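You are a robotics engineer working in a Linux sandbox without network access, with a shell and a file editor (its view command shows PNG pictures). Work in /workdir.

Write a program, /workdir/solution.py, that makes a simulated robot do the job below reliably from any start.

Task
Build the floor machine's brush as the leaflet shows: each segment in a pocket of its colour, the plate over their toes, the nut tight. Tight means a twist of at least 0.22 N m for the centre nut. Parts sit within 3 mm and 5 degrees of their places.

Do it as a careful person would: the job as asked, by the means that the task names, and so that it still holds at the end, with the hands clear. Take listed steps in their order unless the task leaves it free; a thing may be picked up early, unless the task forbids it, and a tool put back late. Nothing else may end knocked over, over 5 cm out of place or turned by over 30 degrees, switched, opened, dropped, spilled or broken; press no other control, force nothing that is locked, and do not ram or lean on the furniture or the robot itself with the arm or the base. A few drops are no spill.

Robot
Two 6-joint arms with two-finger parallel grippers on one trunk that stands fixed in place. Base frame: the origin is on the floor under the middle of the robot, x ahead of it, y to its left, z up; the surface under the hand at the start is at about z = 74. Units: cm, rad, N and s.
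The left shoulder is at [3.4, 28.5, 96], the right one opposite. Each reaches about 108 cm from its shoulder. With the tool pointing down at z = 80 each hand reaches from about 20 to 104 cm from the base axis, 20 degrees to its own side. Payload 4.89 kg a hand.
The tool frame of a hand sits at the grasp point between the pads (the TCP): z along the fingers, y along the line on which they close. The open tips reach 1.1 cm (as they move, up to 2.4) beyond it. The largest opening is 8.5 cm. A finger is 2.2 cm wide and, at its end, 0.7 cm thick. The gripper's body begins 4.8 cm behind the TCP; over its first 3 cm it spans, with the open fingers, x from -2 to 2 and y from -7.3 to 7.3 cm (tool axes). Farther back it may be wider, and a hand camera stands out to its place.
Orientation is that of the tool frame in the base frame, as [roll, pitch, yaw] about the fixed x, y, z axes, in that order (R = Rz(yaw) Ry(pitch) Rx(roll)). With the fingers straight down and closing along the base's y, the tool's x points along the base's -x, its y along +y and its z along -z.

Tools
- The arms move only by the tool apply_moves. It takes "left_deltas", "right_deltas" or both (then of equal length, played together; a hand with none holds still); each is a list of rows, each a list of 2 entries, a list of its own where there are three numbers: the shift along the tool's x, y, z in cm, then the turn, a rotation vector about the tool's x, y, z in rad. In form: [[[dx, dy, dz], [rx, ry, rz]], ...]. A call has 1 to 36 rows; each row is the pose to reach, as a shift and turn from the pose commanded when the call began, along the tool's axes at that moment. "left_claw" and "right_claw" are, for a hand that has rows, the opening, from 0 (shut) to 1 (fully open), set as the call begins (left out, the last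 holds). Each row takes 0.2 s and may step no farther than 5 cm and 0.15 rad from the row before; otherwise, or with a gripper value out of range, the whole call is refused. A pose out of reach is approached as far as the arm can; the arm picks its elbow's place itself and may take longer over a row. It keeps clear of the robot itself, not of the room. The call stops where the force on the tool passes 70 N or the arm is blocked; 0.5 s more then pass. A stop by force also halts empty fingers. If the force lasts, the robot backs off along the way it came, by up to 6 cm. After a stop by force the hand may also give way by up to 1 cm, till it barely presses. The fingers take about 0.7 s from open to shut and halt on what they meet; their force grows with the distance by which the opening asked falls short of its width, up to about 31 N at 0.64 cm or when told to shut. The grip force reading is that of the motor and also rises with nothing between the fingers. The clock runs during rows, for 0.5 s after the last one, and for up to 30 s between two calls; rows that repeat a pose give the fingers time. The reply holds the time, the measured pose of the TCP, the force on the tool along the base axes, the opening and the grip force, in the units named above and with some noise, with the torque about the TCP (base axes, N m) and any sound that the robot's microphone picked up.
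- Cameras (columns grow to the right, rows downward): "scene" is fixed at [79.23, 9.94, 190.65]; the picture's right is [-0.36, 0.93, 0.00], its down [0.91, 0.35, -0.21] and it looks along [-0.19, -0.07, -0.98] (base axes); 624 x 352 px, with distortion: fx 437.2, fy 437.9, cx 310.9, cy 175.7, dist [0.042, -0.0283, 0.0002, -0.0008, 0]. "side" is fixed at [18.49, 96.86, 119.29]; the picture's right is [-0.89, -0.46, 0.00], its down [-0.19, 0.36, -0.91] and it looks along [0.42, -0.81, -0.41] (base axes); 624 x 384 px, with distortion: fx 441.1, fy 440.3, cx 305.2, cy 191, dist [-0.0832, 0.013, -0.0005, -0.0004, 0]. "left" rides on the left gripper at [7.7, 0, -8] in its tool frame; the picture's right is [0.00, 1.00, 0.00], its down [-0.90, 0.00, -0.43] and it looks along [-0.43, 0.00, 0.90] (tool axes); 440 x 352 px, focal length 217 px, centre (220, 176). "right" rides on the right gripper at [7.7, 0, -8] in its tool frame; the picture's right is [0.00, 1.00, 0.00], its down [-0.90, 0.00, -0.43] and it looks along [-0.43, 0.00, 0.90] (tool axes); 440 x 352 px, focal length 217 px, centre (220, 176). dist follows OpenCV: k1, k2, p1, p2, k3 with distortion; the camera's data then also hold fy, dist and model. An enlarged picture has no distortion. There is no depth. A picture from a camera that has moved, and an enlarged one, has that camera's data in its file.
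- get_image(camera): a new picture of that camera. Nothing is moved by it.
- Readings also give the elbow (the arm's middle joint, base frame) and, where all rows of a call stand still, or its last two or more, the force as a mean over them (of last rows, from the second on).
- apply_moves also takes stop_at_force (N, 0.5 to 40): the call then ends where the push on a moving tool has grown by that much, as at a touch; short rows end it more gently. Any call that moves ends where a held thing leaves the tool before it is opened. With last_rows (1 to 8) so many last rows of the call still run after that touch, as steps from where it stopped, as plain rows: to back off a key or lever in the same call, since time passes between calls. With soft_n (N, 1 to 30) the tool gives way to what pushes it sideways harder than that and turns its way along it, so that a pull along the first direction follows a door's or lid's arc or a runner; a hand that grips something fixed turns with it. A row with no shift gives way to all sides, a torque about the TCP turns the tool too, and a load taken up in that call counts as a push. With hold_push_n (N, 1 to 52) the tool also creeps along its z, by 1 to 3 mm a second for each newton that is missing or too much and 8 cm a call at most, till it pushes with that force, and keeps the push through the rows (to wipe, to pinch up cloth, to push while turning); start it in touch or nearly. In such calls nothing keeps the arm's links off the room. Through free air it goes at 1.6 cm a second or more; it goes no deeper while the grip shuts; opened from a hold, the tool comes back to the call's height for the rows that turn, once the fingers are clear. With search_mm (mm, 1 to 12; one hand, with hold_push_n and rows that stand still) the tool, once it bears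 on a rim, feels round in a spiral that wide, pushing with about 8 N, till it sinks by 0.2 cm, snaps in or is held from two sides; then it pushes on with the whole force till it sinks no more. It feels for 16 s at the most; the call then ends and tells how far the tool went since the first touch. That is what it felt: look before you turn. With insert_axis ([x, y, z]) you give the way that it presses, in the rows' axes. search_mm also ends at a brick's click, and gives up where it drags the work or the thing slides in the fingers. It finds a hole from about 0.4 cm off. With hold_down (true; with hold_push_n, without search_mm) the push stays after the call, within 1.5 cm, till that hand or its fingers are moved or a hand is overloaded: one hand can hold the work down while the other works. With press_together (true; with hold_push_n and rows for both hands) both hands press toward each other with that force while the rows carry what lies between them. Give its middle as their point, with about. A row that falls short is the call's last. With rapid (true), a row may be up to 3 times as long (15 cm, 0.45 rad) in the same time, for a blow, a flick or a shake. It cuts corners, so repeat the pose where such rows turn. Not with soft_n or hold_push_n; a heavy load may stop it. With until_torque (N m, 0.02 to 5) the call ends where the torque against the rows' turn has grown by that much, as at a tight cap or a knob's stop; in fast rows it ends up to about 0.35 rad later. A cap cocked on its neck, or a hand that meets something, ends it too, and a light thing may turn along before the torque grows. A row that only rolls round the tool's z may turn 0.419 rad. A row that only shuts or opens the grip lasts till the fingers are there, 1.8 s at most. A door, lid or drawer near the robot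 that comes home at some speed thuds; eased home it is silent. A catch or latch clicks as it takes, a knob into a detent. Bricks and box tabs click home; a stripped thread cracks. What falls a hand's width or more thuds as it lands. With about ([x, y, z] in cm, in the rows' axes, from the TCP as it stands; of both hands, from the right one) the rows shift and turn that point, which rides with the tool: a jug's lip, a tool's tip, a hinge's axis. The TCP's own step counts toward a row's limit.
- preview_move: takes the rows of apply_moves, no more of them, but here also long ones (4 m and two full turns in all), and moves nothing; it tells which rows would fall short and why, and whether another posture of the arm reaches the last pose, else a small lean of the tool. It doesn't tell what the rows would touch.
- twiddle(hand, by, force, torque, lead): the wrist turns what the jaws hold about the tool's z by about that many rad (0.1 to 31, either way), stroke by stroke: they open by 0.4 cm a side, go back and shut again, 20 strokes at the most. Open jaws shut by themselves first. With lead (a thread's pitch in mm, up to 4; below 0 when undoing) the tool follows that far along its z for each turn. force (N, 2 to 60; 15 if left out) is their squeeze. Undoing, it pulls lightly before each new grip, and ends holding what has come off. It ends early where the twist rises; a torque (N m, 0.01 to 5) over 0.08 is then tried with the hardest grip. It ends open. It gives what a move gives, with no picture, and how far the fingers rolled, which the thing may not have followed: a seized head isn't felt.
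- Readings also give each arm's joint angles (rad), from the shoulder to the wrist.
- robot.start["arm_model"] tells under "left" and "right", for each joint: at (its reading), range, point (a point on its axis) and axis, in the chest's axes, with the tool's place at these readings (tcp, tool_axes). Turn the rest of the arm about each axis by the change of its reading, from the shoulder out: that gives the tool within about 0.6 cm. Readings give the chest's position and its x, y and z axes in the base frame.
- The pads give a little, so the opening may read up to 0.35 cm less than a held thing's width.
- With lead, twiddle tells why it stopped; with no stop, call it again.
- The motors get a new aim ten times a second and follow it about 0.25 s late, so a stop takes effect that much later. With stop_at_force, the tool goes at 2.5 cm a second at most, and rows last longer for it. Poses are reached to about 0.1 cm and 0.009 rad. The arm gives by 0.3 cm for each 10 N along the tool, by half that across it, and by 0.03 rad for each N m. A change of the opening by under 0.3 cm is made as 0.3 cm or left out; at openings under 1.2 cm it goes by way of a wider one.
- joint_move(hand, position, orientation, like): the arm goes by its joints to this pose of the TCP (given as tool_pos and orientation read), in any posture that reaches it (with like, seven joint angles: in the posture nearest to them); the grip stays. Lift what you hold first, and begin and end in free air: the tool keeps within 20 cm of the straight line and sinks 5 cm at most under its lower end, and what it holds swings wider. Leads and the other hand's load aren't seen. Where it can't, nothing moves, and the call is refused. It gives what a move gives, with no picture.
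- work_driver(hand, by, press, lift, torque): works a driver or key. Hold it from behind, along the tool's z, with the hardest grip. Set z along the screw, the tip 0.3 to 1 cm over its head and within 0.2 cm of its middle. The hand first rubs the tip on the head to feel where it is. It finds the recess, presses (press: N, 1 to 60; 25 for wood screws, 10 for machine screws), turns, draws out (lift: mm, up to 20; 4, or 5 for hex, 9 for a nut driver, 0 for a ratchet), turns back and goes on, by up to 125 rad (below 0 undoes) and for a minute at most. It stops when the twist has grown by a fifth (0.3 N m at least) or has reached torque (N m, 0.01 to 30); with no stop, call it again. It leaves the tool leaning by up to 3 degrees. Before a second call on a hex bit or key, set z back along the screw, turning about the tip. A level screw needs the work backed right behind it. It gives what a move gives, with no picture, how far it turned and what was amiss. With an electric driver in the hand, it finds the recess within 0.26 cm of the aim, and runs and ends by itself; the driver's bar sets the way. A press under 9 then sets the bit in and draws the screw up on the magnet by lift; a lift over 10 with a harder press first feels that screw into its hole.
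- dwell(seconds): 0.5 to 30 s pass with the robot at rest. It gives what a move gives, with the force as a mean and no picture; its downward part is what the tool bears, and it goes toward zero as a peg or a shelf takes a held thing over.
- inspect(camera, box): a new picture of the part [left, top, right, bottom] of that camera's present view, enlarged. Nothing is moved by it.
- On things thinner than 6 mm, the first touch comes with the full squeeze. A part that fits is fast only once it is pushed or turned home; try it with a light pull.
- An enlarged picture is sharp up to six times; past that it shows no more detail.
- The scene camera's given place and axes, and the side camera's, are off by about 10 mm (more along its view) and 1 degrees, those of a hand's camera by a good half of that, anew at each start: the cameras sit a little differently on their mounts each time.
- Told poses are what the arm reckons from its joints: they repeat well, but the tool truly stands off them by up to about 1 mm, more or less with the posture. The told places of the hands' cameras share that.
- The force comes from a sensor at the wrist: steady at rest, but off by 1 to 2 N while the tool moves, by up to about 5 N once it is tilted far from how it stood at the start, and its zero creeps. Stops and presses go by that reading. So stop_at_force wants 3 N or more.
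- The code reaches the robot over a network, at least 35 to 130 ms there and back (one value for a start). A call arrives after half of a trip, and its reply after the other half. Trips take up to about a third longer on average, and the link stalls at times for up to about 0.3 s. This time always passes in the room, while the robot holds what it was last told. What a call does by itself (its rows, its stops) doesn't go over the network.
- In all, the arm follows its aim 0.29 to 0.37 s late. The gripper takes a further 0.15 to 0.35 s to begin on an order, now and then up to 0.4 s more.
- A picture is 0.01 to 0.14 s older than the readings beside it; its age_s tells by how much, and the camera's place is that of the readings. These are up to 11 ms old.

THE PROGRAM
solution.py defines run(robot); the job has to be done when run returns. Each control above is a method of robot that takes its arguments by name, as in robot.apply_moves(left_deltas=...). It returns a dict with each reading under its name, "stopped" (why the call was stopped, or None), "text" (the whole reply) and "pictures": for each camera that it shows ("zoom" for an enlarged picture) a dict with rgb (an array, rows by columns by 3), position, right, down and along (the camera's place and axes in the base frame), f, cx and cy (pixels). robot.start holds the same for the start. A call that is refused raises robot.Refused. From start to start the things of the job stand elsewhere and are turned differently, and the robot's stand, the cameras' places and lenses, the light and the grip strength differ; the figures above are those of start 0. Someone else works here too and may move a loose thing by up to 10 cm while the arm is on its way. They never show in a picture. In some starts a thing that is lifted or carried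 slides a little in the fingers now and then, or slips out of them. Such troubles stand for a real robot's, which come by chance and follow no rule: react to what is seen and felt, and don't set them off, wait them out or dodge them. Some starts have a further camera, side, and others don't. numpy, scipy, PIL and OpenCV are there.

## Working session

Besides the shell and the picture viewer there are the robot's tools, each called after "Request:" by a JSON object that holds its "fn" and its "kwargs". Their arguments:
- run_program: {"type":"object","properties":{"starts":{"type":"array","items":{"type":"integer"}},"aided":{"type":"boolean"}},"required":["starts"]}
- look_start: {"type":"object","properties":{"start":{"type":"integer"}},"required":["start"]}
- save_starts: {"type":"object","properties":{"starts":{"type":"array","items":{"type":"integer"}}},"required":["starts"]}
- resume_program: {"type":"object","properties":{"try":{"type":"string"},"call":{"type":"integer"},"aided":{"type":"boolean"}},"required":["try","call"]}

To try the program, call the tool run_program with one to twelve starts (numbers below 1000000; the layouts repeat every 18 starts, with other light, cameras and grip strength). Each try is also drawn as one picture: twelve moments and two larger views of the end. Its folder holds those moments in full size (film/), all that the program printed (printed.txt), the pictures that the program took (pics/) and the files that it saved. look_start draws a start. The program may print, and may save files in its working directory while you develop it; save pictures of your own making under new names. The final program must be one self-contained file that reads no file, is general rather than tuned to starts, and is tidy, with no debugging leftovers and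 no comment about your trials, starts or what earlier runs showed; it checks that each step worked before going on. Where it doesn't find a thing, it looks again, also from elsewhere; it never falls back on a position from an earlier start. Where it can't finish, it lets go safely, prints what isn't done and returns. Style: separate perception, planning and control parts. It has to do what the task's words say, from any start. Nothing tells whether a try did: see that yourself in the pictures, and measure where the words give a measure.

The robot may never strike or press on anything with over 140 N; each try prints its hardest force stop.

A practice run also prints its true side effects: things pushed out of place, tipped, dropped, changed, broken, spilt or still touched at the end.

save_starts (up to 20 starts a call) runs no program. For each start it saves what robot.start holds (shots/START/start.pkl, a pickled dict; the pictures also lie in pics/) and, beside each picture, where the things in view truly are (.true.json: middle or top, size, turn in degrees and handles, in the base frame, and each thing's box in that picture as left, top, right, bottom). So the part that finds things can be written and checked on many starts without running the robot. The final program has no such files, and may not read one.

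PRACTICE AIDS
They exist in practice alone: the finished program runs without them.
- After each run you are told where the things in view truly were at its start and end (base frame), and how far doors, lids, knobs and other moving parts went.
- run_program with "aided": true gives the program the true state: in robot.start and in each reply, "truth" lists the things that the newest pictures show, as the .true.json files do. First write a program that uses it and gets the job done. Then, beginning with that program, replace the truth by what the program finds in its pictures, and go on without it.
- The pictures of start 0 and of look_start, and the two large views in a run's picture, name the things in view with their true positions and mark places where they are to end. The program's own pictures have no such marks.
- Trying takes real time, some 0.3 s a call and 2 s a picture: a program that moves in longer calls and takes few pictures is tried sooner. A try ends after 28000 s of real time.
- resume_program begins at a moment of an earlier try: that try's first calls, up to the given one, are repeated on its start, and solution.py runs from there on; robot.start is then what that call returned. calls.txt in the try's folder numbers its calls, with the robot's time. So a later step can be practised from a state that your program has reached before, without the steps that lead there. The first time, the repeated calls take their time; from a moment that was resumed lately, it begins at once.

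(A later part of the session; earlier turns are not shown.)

```bash
cd /workdir && cat src/2_perception.py
```

```text
# ======================================================================================
# Perception
# ======================================================================================

CELL = 0.25
WORK_AREA = (20.0, 125.0, -75.0, 75.0)
ON_TABLE = (3.0, 3.0, 0, 0, 0, 0.5)
SEGMENT_POINTS = np.array(list(itertools.product(np.linspace(-4, 4, 9), (-1, 1), (0.5, 2.5, 4.5))))
CAMERA = make_pose((7.7, 0, -7.95), (0, -0.4456, 0)) @ level_pose(0, 0, 0, math.pi / 2)


def ramp(values, low, high):
    return np.clip((values - low) / (high - low), 0, 1)


def log_colours(rgb):
    return np.log(cv2.GaussianBlur(rgb.astype(np.float32), (0, 0), 0.8) + 6)


def table_tint(rgb):
    """The table's log colour in a wide picture, where it is the one large green surface."""
    logs = log_colours(rgb).reshape(-1, 3)
    green = logs[:, 1] - (logs[:, 0] + logs[:, 2]) / 2
    lit = (logs[:, 1] > math.log(45)) & (np.abs(logs[:, 0] - logs[:, 2]) < 0.5)
    return np.median(logs[lit & (green > np.percentile(green[lit], 92) - 0.05)], axis=0)


def material_maps(rgb, tint):
    """For each material, how surely (0 to 1) each pixel shows it.

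    The plate's bore mirrors the table, so it is greener or darker than what surrounds it.
    """
    red, green, blue = np.moveaxis(log_colours(rgb) - tint.astype(np.float32), 2, 0)
    maps = {"red": ramp(red - green, 0.35, 0.85) * ramp(green - blue, 0.7, 0.4),
            "blue": ramp(blue - red, 0.2, 0.7),
            "brass": ramp(green - blue, 0.1, 0.5) * ramp(red - green, 0.0, 0.12) * ramp(red - green, 1.3, 0.9),
            "dark": ramp(green, -0.35, -0.85)}
    plain = ramp(np.abs(red - blue), 0.65, 0.35)
    greenness = green - (red + blue) / 2
    maps["table"] = ramp(greenness, -0.11, -0.02) * plain * ramp(green, -1.0, -0.65)
    maps["grey"] = (1 - maps["table"]) * (1 - maps["red"]) * (1 - maps["blue"])
    bore = 8 * greenness - green
    maps["bore"] = ramp(bore - cv2.GaussianBlur(bore, (0, 0), 14), 0.0, 0.2)
    return maps


def inset_map(mask):
    """Each pixel's distance from the mask's edge or the picture's."""
    return cv2.distanceTransform(np.pad(mask[1:-1, 1:-1], 1), cv2.DIST_L2, 3)


class Picture:
    """One picture with its camera's geometry.

    `told` is the camera's pose as the robot gives it, and `tool` the pose of the hand that it rides on.
    """

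    def __init__(self, shot, tint, mount):
        rgb, self.f = shot["rgb"], shot["f"]
        self.centre = np.array([shot["cx"], shot["cy"]]) - 0.5
        if shot.get("dist") is not None:
            lens = np.array([[self.f, 0, self.centre[0]], [0, shot.get("fy", self.f), self.centre[1]], [0, 0, 1]])
            ideal = lens.copy()
            ideal[1, 1] = self.f
            rgb = cv2.undistort(rgb, lens, np.asarray(shot["dist"], float), None, ideal)
        axes = np.column_stack([shot["right"], shot["down"], shot["along"]])
        self.told = make_pose(shot["position"], Rotation.from_matrix(axes).as_rotvec())
        self.pose, self.tool = self.told @ mount, self.told @ np.linalg.inv(CAMERA)
        self.maps = material_maps(rgb, tint)
        self.inset = inset_map(np.ones(rgb.shape[:2], np.uint8))

    def cover(self, shapes, margin=0.0):
        """The pixels that these placed shapes cover."""
        mask = np.zeros(self.inset.shape, np.uint8)
        for shape in shapes:
            depths = (shape.corners - self.pose[:3, 3]) @ self.pose[:3, 2] - 1
            ahead, behind = depths > 0, depths <= 0
            shares = (depths[ahead, None] / (depths[ahead, None] - depths[behind]))[..., None]
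            cuts = shape.corners[ahead, None] * (1 - shares) + shape.corners[behind] * shares
            corners = np.vstack([shape.corners[ahead], cuts.reshape(-1, 3)])
            if len(corners):
                hull = cv2.convexHull(np.round(self.project(corners)).astype(np.int32))
                cv2.fillConvexPoly(mask, hull, 1)
                scale = self.pixels_per_cm(shape.corners[ahead].mean(axis=0))
                cv2.polylines(mask, [hull], True, 1, 1 + int(2 * margin * scale))
        return mask > 0

    def without(self, shapes, margin=0.25):
        """The picture less what these placed shapes cover."""
        rest = copy.copy(self)
        rest.inset = np.minimum(self.inset, inset_map(np.uint8(~self.cover(shapes, margin))))
        return rest

    def project(self, points, camera=None):
        local = transform(np.linalg.inv(self.pose if camera is None else camera), points)
        return self.centre + self.f * local[..., :2] / np.maximum(local[..., 2:], 0.1)

    def shows(self, pixels, border=0):
        column, row = np.moveaxis(np.clip(pixels + 0.5, 0, np.array(self.inset.shape[::-1]) - 1).astype(int), -1, 0)
        return self.inset[row, column] > border

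    def sample(self, image, pixels):
        """The image's values at a 2-d array of pixel places; 0 outside the picture."""
        return cv2.remap(image, np.clip(pixels, -9, 9999).astype(np.float32), None, cv2.INTER_LINEAR)

    def pixels_per_cm(self, point):
        return self.f / max((point - self.pose[:3, 3]) @ self.pose[:3, 2], 1.0)


class PlanView:
    """A picture laid out on a level plane; rows run along the base's x, columns along its y."""

    def __init__(self, picture, height):
        self.picture, self.height, self.origin = picture, height, np.array(WORK_AREA[::2])
        x, y = np.meshgrid(np.arange(*WORK_AREA[:2], CELL), np.arange(*WORK_AREA[2:], CELL), indexing="ij")
        self.points = np.dstack([x, y, np.full_like(x, height)])
        self.pixels = picture.project(self.points)
        self.seen = picture.shows(self.pixels).astype(np.float32)

    def __getitem__(self, material):
        return self.picture.sample(self.picture.maps[material], self.pixels) * self.seen

    def ring_mean(self, image, inner, outer):
        """At each cell, the image's mean over the seen part of a ring around it, and that part's share."""
        steps = np.arange(-int(outer / CELL), int(outer / CELL) + 1) * CELL
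        radii = np.hypot(*np.meshgrid(steps, steps))
        kernel = ((radii >= inner) & (radii <= outer)).astype(np.float32)
        total, share = (cv2.filter2D(layer, -1, kernel / kernel.sum(), borderType=cv2.BORDER_CONSTANT)
                        for layer in (image, self.seen))
        return total / np.maximum(share, 0.05), share

    def table_top(self):
        """The cells within the outline of all that is seen of the table."""
        mask = cv2.erode(np.uint8(self["table"] > 0.8), np.ones((7, 7), np.uint8))
        if mask.any():
            cv2.fillConvexPoly(mask, cv2.convexHull(cv2.findNonZero(mask)), 1)
        return mask > 0

    def silhouette(self, shapes, pose, corner=(0, 0), size=None):
        """The cells that a thing covers, in a window of the view."""
        mask, eye = np.zeros(size or self.seen.shape, np.uint8), self.picture.pose[:3, 3]
        for shape in shapes:
            rays = transform(pose, shape.corners) - eye
            cast = eye[:2] + rays[:, :2] * (self.height - eye[2]) / np.minimum(rays[:, 2:], -1.0)
            cells = ((cast - self.origin) / CELL - corner)[:, ::-1]
            cv2.fillConvexPoly(mask, cv2.convexHull(np.round(cells * 16).astype(np.int32)), 1, shift=4)
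        return mask


def best_cell(scores):
    return np.unravel_index(np.argmax(scores), scores.shape)


# ---- Fitting a thing's outline to the edges in pictures ----

def outline_samples(picture, shapes, pose):
    """Yields, for each shape, visible points on its outline (in the thing's frame) and their outward normals."""
    eye = relative(pose, picture.pose)[:3, 3]
    shapes = [shape for shape in shapes
              if not shape.facing or shape.facing * unit(eye - shape.corners[0])[2] > 0.15]
    pixels = [picture.project(transform(pose, shape.corners)).astype(np.float32) for shape in shapes]
    hulls = [cv2.convexHull(corners, returnPoints=False).ravel() for corners in pixels]
    scale = picture.pixels_per_cm(pose[:3, 3])
    sides = []
    for corners, hull in zip(pixels, hulls):
        along = corners[np.roll(hull, -1)] - corners[hull]
        normals = along[:, ::-1] * (1, -1) / np.maximum(np.linalg.norm(along, axis=1, keepdims=True), 1e-6)
        sides.append((normals, np.sum(normals * corners[hull], axis=1), np.linalg.norm(along, axis=1)))
    for index, (shape, hull) in enumerate(zip(shapes, hulls)):
        if len(hull) < 3:
            continue
        normals, _, lengths = sides[index]
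        ends = np.cumsum(lengths)
        places = np.linspace(0, ends[-1], int(np.clip(ends[-1] / max(2.5, 0.12 * scale), 12, 300)), endpoint=False)
        side = np.searchsorted(ends, places, side="right")
        part = (1 - (ends[side] - places) / lengths[side])[:, None]
        points = shape.corners[hull[side]] * (1 - part) + shape.corners[np.roll(hull, -1)[side]] * part
        spots = picture.project(transform(pose, points))
        keep = picture.shows(spots, 4)
        for other, (other_normals, offsets, _) in zip(shapes, sides):
            if other is not shape and other.name not in ("rim", "body"):
                margin = 1 + scale * (other.sigma if other.sigma > shape.sigma else 0)
                keep &= np.max(spots @ other_normals.T - offsets, axis=1) > margin
        if keep.any():
            yield shape, points[keep], normals[side][keep]


def find_edges(picture, shape, spots, normals, reach):
    """How far out along each normal the shape's edge lies (pixels), and whether one was found."""
    step, span = 0.5, 5
    offsets = np.arange(-int(reach / step) - span, int(reach / step) + span + 1) * step
    lines = spots[:, None] + normals[:, None] * offsets[None, :, None]
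    inside = picture.sample(picture.maps[shape.inside], lines)
    outside = picture.sample(picture.maps[shape.outside], lines) if shape.outside else 1 - inside
    kernel = np.r_[np.ones(span), 0, -np.ones(span)].astype(np.float32)[None] / (2 * span)
    response = cv2.filter2D((inside - outside) * picture.shows(lines), -1, kernel)[:, span - 1:1 - span]
    offsets = offsets[span - 1:1 - span]
    peak = 1 + np.argmax((response * (1 - 0.3 * (offsets / reach) ** 2))[:, 1:-1], axis=1)
    before, here, after = (response[np.arange(len(spots)), peak + k] for k in (-1, 0, 1))
    fraction = np.clip(0.5 * (after - before) / np.maximum(2 * here - before - after, 1e-4), -1, 1)
    return offsets[peak] + step * fraction, here > (0.52 if shape.outside == "table" else 0.35)


@dataclass
class Fit:
    """A fitted pose; for each shape, how many outline points were looked for and how many agree."""

    pose: np.ndarray
    sought: dict
    agreed: dict

    def support(self, *names):
        """The share of these shapes' visible outline that lies on edges of the picture."""
        sought, agreed = (sum(n for name, n in counts.items() if name.startswith(names))
                          for counts in (self.sought, self.agreed))
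        return agreed / max(sought, 8)


def fit_outline(pictures, shapes, guess, freedom, reach=1.0):
    """Moves a thing from `guess` till its outline lies on the pictures' edges, sought within `reach`.

    `freedom` is the expected error of the guess along and about the thing's axes; 0 holds one fixed.
    """
    free = np.flatnonzero(freedom)
    prior = np.diag(1 / np.asarray(freedom, float)[free] ** 2)
    change = np.zeros(6)

    def moved(by):
        return guess @ make_pose(by[:3], by[3:])

    for width in reach * np.array([1, 1, 0.6, 0.35, 0.2, 0.12, 0.12]):
        pose, nudged = moved(change), [moved(change + 1e-4 * np.eye(6)[axis]) for axis in free]
        normal_matrix, gradient = prior.copy(), -prior @ change[free]
        sought, agreed = {}, {}
        for picture in pictures:
            for shape, points, normals in outline_samples(picture, shapes, pose):
                world = transform(pose, points)
                spots, scale = picture.project(world), picture.pixels_per_cm(world.mean(axis=0))
                sigma = math.hypot(shape.sigma * scale, 0.3)
                window = max(width * scale, 2.5 * sigma, 3.0)
                misses, found = find_edges(picture, shape, spots, normals, window)
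                slopes = np.column_stack([np.sum((picture.project(transform(other, points)) - spots) * normals, axis=1)
                                          for other in nudged]) / 1e-4
                weights = found / (1 + (misses / max(0.35 * window, sigma)) ** 2) ** 2 / sigma ** 2
                normal_matrix += slopes.T @ (slopes * weights[:, None])
                gradient += slopes.T @ (weights * misses)
                close = found & (np.abs(misses) < max(2 * sigma, 0.08 * scale, 1.2))
                sought[shape.name] = sought.get(shape.name, 0) + len(points)
                agreed[shape.name] = agreed.get(shape.name, 0) + int(close.sum())
        change[free] += np.linalg.solve(normal_matrix, gradient)
    return Fit(moved(change), sought, agreed)


# ---- Finding things ----

def find_disc(picture, height):
    """The disc's pose, roughly: a large round patch on the table with red and blue spokes. Or None."""
    view = PlanView(picture, height)
    table = view["table"]
    within, share = view.ring_mean(table, 0, DISC_RADIUS - 0.5)
    beside, _ = view.ring_mean(table, DISC_RADIUS + 0.5, DISC_RADIUS + 2)
    scores = (beside - 4 * within) * (share > 0.6)
    cell = best_cell(scores)
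    offsets = view.points[..., :2] - view.points[cell][:2]
    spokes = np.abs(np.linalg.norm(offsets, axis=2) - MARK_RADIUS) < 2.5
    angles = np.arctan2(offsets[spokes][:, 1], offsets[spokes][:, 0])
    wave = np.mean((view["red"] - view["blue"])[spokes] * np.exp(4j * angles))
    if scores[cell] < 0.3 or abs(wave) < 0.04:
        return None
    return level_pose(*view.points[cell], np.angle(wave) / 4)


def find_leaflet(pictures, table):
    """The leaflet's pose, from where its lower edge and sides stand out against the table. Or None."""
    lower = [((0, v, 0), (-1, 0, 0)) for v in np.linspace(-19, 19, 10)]
    sides = [((u * LEAFLET_SLANT, side * LEAFLET_HALF_WIDTH, u * LEAFLET_HEIGHT), (0, side, 0))
             for u in np.linspace(0.04, 0.3, 5) for side in (-1, 1)]
    points, outward = (np.array(column, float) for column in zip(*lower, *sides))
    places = np.array(list(itertools.product(np.arange(55, 120, 1.0), np.arange(-45, 45, 1.0), [table])))
    best, best_score = None, 0.45
    for yaw in np.radians(np.arange(-24, 25, 4)):
        turn, edges = level_pose(0, 0, 0, yaw), 0.0
        for picture in pictures:
            inner, outer = (picture.project(places[:, None] + transform(turn, points + 1.2 * way * outward))
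                            for way in (-1, 1))
            edges = np.maximum(edges, picture.sample(1 - picture.maps["table"] - picture.maps["dark"], inner)
                               * picture.sample(picture.maps["table"], outer))
        scores = edges.mean(axis=1)
        if scores.max() > best_score:
            best, best_score = level_pose(*places[scores.argmax()], yaw), scores.max()
< truncated lines 291-308 >
...mean(view["brass"], 0, BRASS_RADIUS + 0.1)
    body, share = view.ring_mean(view["grey"] * (1 - view["brass"]), 0.9, 1.5)
    dark, _ = view.ring_mean(view["dark"], 0.9, 1.5)
    beside, _ = view.ring_mean(view["table"] + view["red"] + view["blue"], 3.0, 4.0)
    scores = brass * body * (0.3 + dark) * ramp(beside, 0.3, 0.7) * (share > 0.9)
    cell = best_cell(scores)
    if scores[cell] < 0.04:
        return []
    fit = fit_outline([picture], shapes_of("nut"), level_pose(*view.points[cell][:2], floor), (1, 1, 0, 0, 0, 0), 0.5)
    rating = fit.support("body") + scores[cell]
    return [Part("nut", fit.pose, rating)] if fit.support("body") > 0.3 and rating > 0.8 else []


def rough_segments(view, blob, cell, shapes, floor):
    """The two poses near this cell in which a segment best covers the blob and little beside it."""
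    half, slack = 36, 12
    wide = half + slack
    window = np.pad(view.seen * (2.0 * blob - 1), wide)[cell[0]:cell[0] + 2 * wide + 1, cell[1]:cell[1] + 2 * wide + 1]
    tries = []
    for yaw in np.arange(12) * math.pi / 12:
        pose = level_pose(*view.points[cell][:2], floor, yaw)
        cover = view.silhouette(shapes, pose, np.array(cell) - half, (2 * half + 1,) * 2).astype(np.float32)
        template = 1.4 * cover - 0.4 * cv2.dilate(cover, np.ones((7, 7), np.uint8))
        scores = cv2.matchTemplate(window.astype(np.float32), template, cv2.TM_CCORR)
        tries.append((scores.max(), shifted(pose, (*(np.array(best_cell(scores)) - slack) * CELL, 0))))
    first, *others = [pose for _, pose in sorted(tries, key=lambda entry: -entry[0])]
    return first, next(pose for pose in others if abs(wrap(yaw_of(pose) - yaw_of(first), math.pi)) > 0.6)


def rate_segment(view, blob, colour, guess):
    """The segment fitted from this guess and rated by its cover and edges, or None if the picture belies it."""
    shapes = segment_shapes(colour)
    fit = fit_outline([view.picture], shapes, guess, ON_TABLE, 1.2)
    cover = view.silhouette(shapes, fit.pose)
    halo = cv2.dilate(cover, np.ones((7, 7), np.uint8))
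    overlap = np.sum(cover & blob) / max(np.sum((cover | (blob & halo)) * view.seen), 1)
    in_view = np.mean(view.picture.shows(view.picture.project(transform(fit.pose, SEGMENT_POINTS))))
    rating = overlap + 0.3 * fit.support("block", "toe") + 0.5 * in_view
    return Part(colour, fit.pose, rating) if rating > 1.33 and in_view > 0.6 else None


def find_segments(picture, colour, floor):
    view = PlanView(picture, floor + 2)
    blob = cv2.morphologyEx((view[colour] > 0.5).astype(np.uint8), cv2.MORPH_CLOSE, np.ones((3, 3), np.uint8))
    labels, stats = cv2.connectedComponentsWithStats(blob)[1:3]
    blob &= stats[labels, cv2.CC_STAT_AREA] * CELL ** 2 < 250
    near_table, _ = view.ring_mean(view["table"], 4, 16)
    thickness = cv2.distanceTransform(blob, cv2.DIST_L2, 3) * CELL * (near_table > 0.15)
    rated = []
    for _ in range(14):
        cell = best_cell(thickness)
        if thickness[cell] < 1.05:
            break
        for rough in rough_segments(view, blob, cell, segment_shapes(colour), floor):
            rated += filter(None, (rate_segment(view, blob, colour, guess)
                                   for guess in (rough, rough @ level_pose(2 * BLOCK_MIDDLE, 0, 0, math.pi))))
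        cv2.circle(thickness, (int(cell[1]), int(cell[0])), int(4.5 / CELL), 0, -1)
    found, taken = [], np.zeros_like(blob)
    for part in sorted(rated, key=lambda part: -part.rating):
        cover = view.silhouette(segment_shapes(colour), part.pose)
        if np.sum(cover & taken) < 0.3 * np.sum(cover):
            found.append(part)
            taken |= cover
    return found


def find_parts(picture, kind, floor):
    if kind in COLOURS:
        return find_segments(picture, kind, floor)
    return (find_plate if kind == "plate" else find_nut)(picture, floor)


def is_gone(picture, part):
    """Whether the picture shows bare table where the part should be."""
    pixels = picture.project(part.middle + cylinder(1.2, 0.0, sides=8))[None]
    return bool(picture.shows(pixels, 3).all() and picture.sample(picture.maps["table"], pixels).min() > 0.6)


# ---- Finding a part that may lie anyhow ----

def tumbled_shapes(kind):
    """The shapes by which a part is known whatever lies behind it; the first has its material."""
    return [replace(shape, outside=None) for shape in shapes_of(kind)] + [PLATE_HOLE] * (kind == "plate")


class Evidence:
    """What one picture tells of a lost part.

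    It speaks for a place that shows the part's material where nothing known accounts for that, and
    against a place that shows something else and is not screened by a known thing. On the disc, only
    its brass tells the nut from other grey things.
    """

    def __init__(self, picture, kind, known):
        material = tumbled_shapes(kind)[0].inside
        expected, self.screen = np.zeros((2, *picture.inset.shape), np.float32)
        for shape in sorted(known, key=lambda shape: (round(shape.corners[:, 2].max()), shape.inside == material)):
            alike = shape.inside == material or kind == "nut"
            cover = picture.cover([shape], 0.35 * alike)
            expected[cover], self.screen[cover] = alike, shape.corners[:, 2].max()
        shown, visible = picture.maps[material], picture.inset > 0
        self.pro = cv2.morphologyEx(shown * (1 - expected) * visible, cv2.MORPH_OPEN, np.ones((3, 3), np.uint8))
        self.con = (1 - shown) * visible
        if kind == "nut":
            self.pro += 6 * ramp(picture.maps["brass"], 0.5, 0.9) * visible
            self.con *= 1 - picture.maps["dark"]
        self.picture = picture.without([shape for shape in known if shape.inside == material and kind in COLOURS])
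        self.blurred = np.dstack([cv2.GaussianBlur(self.pro, (0, 0), 2), cv2.GaussianBlur(self.con, (0, 0), 2), self.screen])

    def weigh(self, points):
        """From -1 to 1, how well the part could be at each of a 2-d array of points."""
        pro, con, screen = np.moveaxis(self.picture.sample(self.blurred, self.picture.project(points)), -1, 0)
        return pro - con * (points[..., 2] > screen - 0.3)

    def rays(self, around, random, count=24):
        """The directions of some lines of sight that speak for the part near this point."""
        picture = self.picture
        pixels = np.argwhere(self.pro > 0.5)[:, ::-1]
        pixels = pixels[np.linalg.norm(pixels - picture.project(around), axis=1) < 7 * picture.pixels_per_cm(around)]
        pixels = random.permutation(pixels)[:count]
        return np.column_stack([(pixels - picture.centre) / picture.f, np.ones(len(pixels))]) @ picture.pose[:3, :3].T

    def rate(self, part):
        """How much of what speaks for the part there it covers, less what speaks against it, up to 1."""
        cover = self.picture.cover(part.shapes)
        nearby = self.pro[self.picture.cover(part.shapes, 1.2)].sum()
        against = self.con[cover & (self.screen < part.middle[2] + 0.3)].sum()
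        return (self.pro[cover].sum() - against) / max(nearby, 0.25 * cover.sum(), 1)

    def area_over(self, disc):
        """The area on and close to the disc that speaks for the part, in square cm."""
        cover = self.picture.cover(placed(disc_shapes()[:1], disc), 2.0)
        return self.pro[cover].sum() / self.picture.pixels_per_cm(disc[:3, 3] + 3 * UP) ** 2

    def spots(self, floor, disc):
        """The two places on the table or the disc that speak most for the part."""
        view = PlanView(self.picture, floor + 2)
        on_disc = np.linalg.norm(view.points - disc[:3, 3], axis=2) < DISC_RADIUS
        pro = self.picture.sample(self.pro, view.pixels) * (view.table_top() | on_disc)
        scores = np.multiply(*view.ring_mean(pro, 0, 1.3)) + 0.3 * view.ring_mean(pro, 0, 3.5)[0]
        found = []
        while len(found) < 2 and scores.max() > 0.6:
            found.append(view.points[best_cell(scores)])
            scores[np.linalg.norm(view.points - found[-1], axis=2) < 7] = 0
        return found


def sift_poses(evidences, kind, around, floor):
    """A few unlike poses near a point that suit the evidence best, found by many random descents at once."""
    random, middle = np.random.default_rng(0), middle_of(kind)
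    corners = np.vstack([shape.corners for shape in shapes_of(kind)]) - middle
    ends = corners[random.integers(len(corners), size=(2, 48))]
    points = 0.94 * np.vstack([corners[::math.ceil(len(corners) / 24)], 0.7 * ends[0] + 0.3 * ends[1]])

    half = np.quantile(np.abs(corners), 0.8, axis=0)
    sights = [(evidence.picture.pose[:3, 3], ray) for evidence in evidences for ray in evidence.rays(around, random)]
    if not sights:
        return []
    eyes, rays = np.transpose(sights, (1, 0, 2))

    def score(turns, places):
        axes = turns.as_matrix()
        spread = points @ axes.transpose(0, 2, 1) + places[:, None]
        suited = np.mean([evidence.weigh(spread) for evidence in evidences], axis=(0, 2))
        slopes = rays @ axes + 1e-9
        passing, within = (places[:, None] - eyes) @ axes / slopes, half / np.abs(slopes)
        missed = (passing - within).max(axis=2) - (passing + within).min(axis=2)
        covered = np.mean(1 / (1 + np.maximum(missed, 0)), axis=1)
        return suited + covered - 0.5 * np.maximum(floor - spread[..., 2].min(axis=1), 0)

    turns = Rotation.from_quat(random.normal(size=(2400, 4)))
    places = around + random.normal(size=(len(turns), 3)) * 2.5
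    scores = score(turns, places)
    for stride in np.geomspace(1.6, 0.15, 48):
        steps = random.normal(size=(2, len(scores), 3)) * stride
        new_turns, new_places = Rotation.from_rotvec(0.25 * steps[0]) * turns, places + 0.6 * steps[1]
        new_scores = score(new_turns, new_places)
        better = new_scores > scores
        scores = np.maximum(scores, new_scores)
        keep = np.argsort(-scores)[:math.ceil(0.93 * len(scores))]
        turns = Rotation.from_quat(np.where(better[:, None], new_turns.as_quat(), turns.as_quat())[keep])
        places, scores = np.where(better[:, None], new_places, places)[keep], scores[keep]
    poses, axes = [], slice(0 if kind in COLOURS else 2, 3)
    for turn, place in zip(turns.as_rotvec(), places):
        pose = make_pose(place, turn)
        if all(np.abs(np.diag(relative(other, pose))[axes]).min() < 0.95 or spacing(other, pose) > 1 for other in poses):
            poses.append(pose)
    flips = math.pi * np.vstack([np.zeros(3), np.eye(3)])[:4 if kind in COLOURS else 2]
    return [pose @ make_pose(turn=flip) @ make_pose(-middle) for pose in poses[:4] for flip in flips]


def ring_poses(pictures, around):
    """Upright, leaning and lying poses of the nut, each placed so that the rings in view fall on brass."""
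    grid = around + np.mgrid[-6:6:0.25, -6:6:0.25, -3:7:0.25].reshape(3, 48, -1).transpose(1, 2, 0)
    brass = [cv2.GaussianBlur(picture.maps["brass"] * (picture.inset > 0), (0, 0), 2) for picture in pictures]
    poses = []
    for lean in (np.zeros(3), *cylinder(0.6, 0, sides=6), *cylinder(math.pi / 2, 0, sides=20)[:10]):
        half, scores = make_pose(turn=lean)[:3, 2] * NUT_HEIGHT / 2, 0
        for picture, image in zip(pictures, brass):
            near_face = half * np.sign(half @ (picture.pose[:3, 3] - around))
            scores = scores + picture.sample(image, picture.project(grid + near_face))
        poses.append(make_pose(grid[best_cell(scores)] - half, lean))
    return poses


def fit_tumbled(evidences, kind, guess, floor):
    """The part fitted to several pictures with all six freedoms, and rated by its cover, edges and footing."""
    pictures, shapes = [evidence.picture for evidence in evidences], tumbled_shapes(kind)
    fit = fit_outline(pictures, shapes, guess, (1, 1, 1, 0.3, 0.3, 0.3), 0.8)
    part = Part(kind, fit.pose, surveyed=True, fallen=True)
    edges = 0.3 * fit.support("block", "toe", "hole") + 0.6 * fit.support("ring")
    sunk = max(floor - min(shape.corners[:, 2].min() for shape in part.shapes), 0)
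    part.rating = np.mean([evidence.rate(part) for evidence in evidences]) + edges - 0.2 * sunk
    return part


def orient_nut(pictures, pose):
    """The nut in this pose or turned over. Its collar sets the lobed body off from the rings' middle."""
    turn_over = make_pose((0, 0, NUT_HEIGHT), (math.pi, 0, 0))
    pose = pose @ turn_over if pose[2, 2] < 0 else pose
    body = fit_outline(pictures, [NUT_BODY], pose, (0.3, 0.3, 0.3, 0, 0, 0), 0.4).pose
    return pose @ turn_over if relative(pose, body)[2, 3] < -0.65 * COLLAR_HEIGHT else pose


def locate_part(evidences, kind, around, floor):
    """The part that several pictures show near a point, however it lies. Or None."""
    guesses = sift_poses(evidences, kind, around, floor)
    if kind == "nut":
        guesses += ring_poses([evidence.picture for evidence in evidences], around)
    parts = [fit_tumbled(evidences, kind, guess, floor) for guess in guesses]
    best = max(parts, key=lambda part: part.rating, default=None)
    if best is None or best.rating < {"plate": 0.75, "nut": 0.45}.get(kind, 0.6):
        return None
    if kind == "nut":
        best.pose = orient_nut([evidence.picture for evidence in evidences], best.pose)
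    return best


# ---- Measuring closely ----

def calibrate_camera(pictures, discs):
    """A hand camera's true pose in its told frame, from pictures of the empty disc and its rough pose in each.

    Returns that pose, the disc's pose, and the remaining misfit in pixels.
    """
    marks = np.array([mark_shape(pocket).corners.mean(axis=0) for pocket in POCKETS])
    sightings = []
    for picture, disc in zip(pictures, discs):
        fit = fit_outline([picture], disc_shapes(), disc, (2, 2, 2, 0.03, 0.03, 0.2), 1.0)
        fit = fit_outline([picture], disc_shapes()[1:], fit.pose, (1, 1, 1, 0.03, 0.03, 0.1), 0.3)
        seen = marks[[fit.support(f"mark {pocket}") > 0.6 for pocket in POCKETS]]
        sightings.append((picture, seen, picture.project(transform(fit.pose, seen))))

    def unpack(values):
        return make_pose(values[:3], values[3:6]), discs[0] @ level_pose(*values[6:])

    def misses(values):
        mount, disc = unpack(values)
        errors = [(picture.project(transform(disc, seen), picture.told @ mount) - pixels).ravel()
                  for picture, seen, pixels in sightings]
        return np.concatenate([*errors, 0.3 * values[:3] / 0.6, 0.3 * values[3:6] / 0.01])

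    result = least_squares(misses, np.zeros(10))
    enough = sum(len(seen) >= 4 for _, seen, _ in sightings) >= 4
    return (*unpack(result.x), float(np.std(result.fun)) if enough else math.inf)


def fit_held(picture, kind, guess, freedom):
    """Fits a part in the hand to what shows of it there: a segment's near end, the plate's hole, the nut's ring."""
    shapes = {"plate": [PLATE_HOLE], "nut": NUT_RINGS}.get(kind) or segment_shapes(kind)
    return fit_outline([picture], shapes, guess, freedom, 0.5)
```

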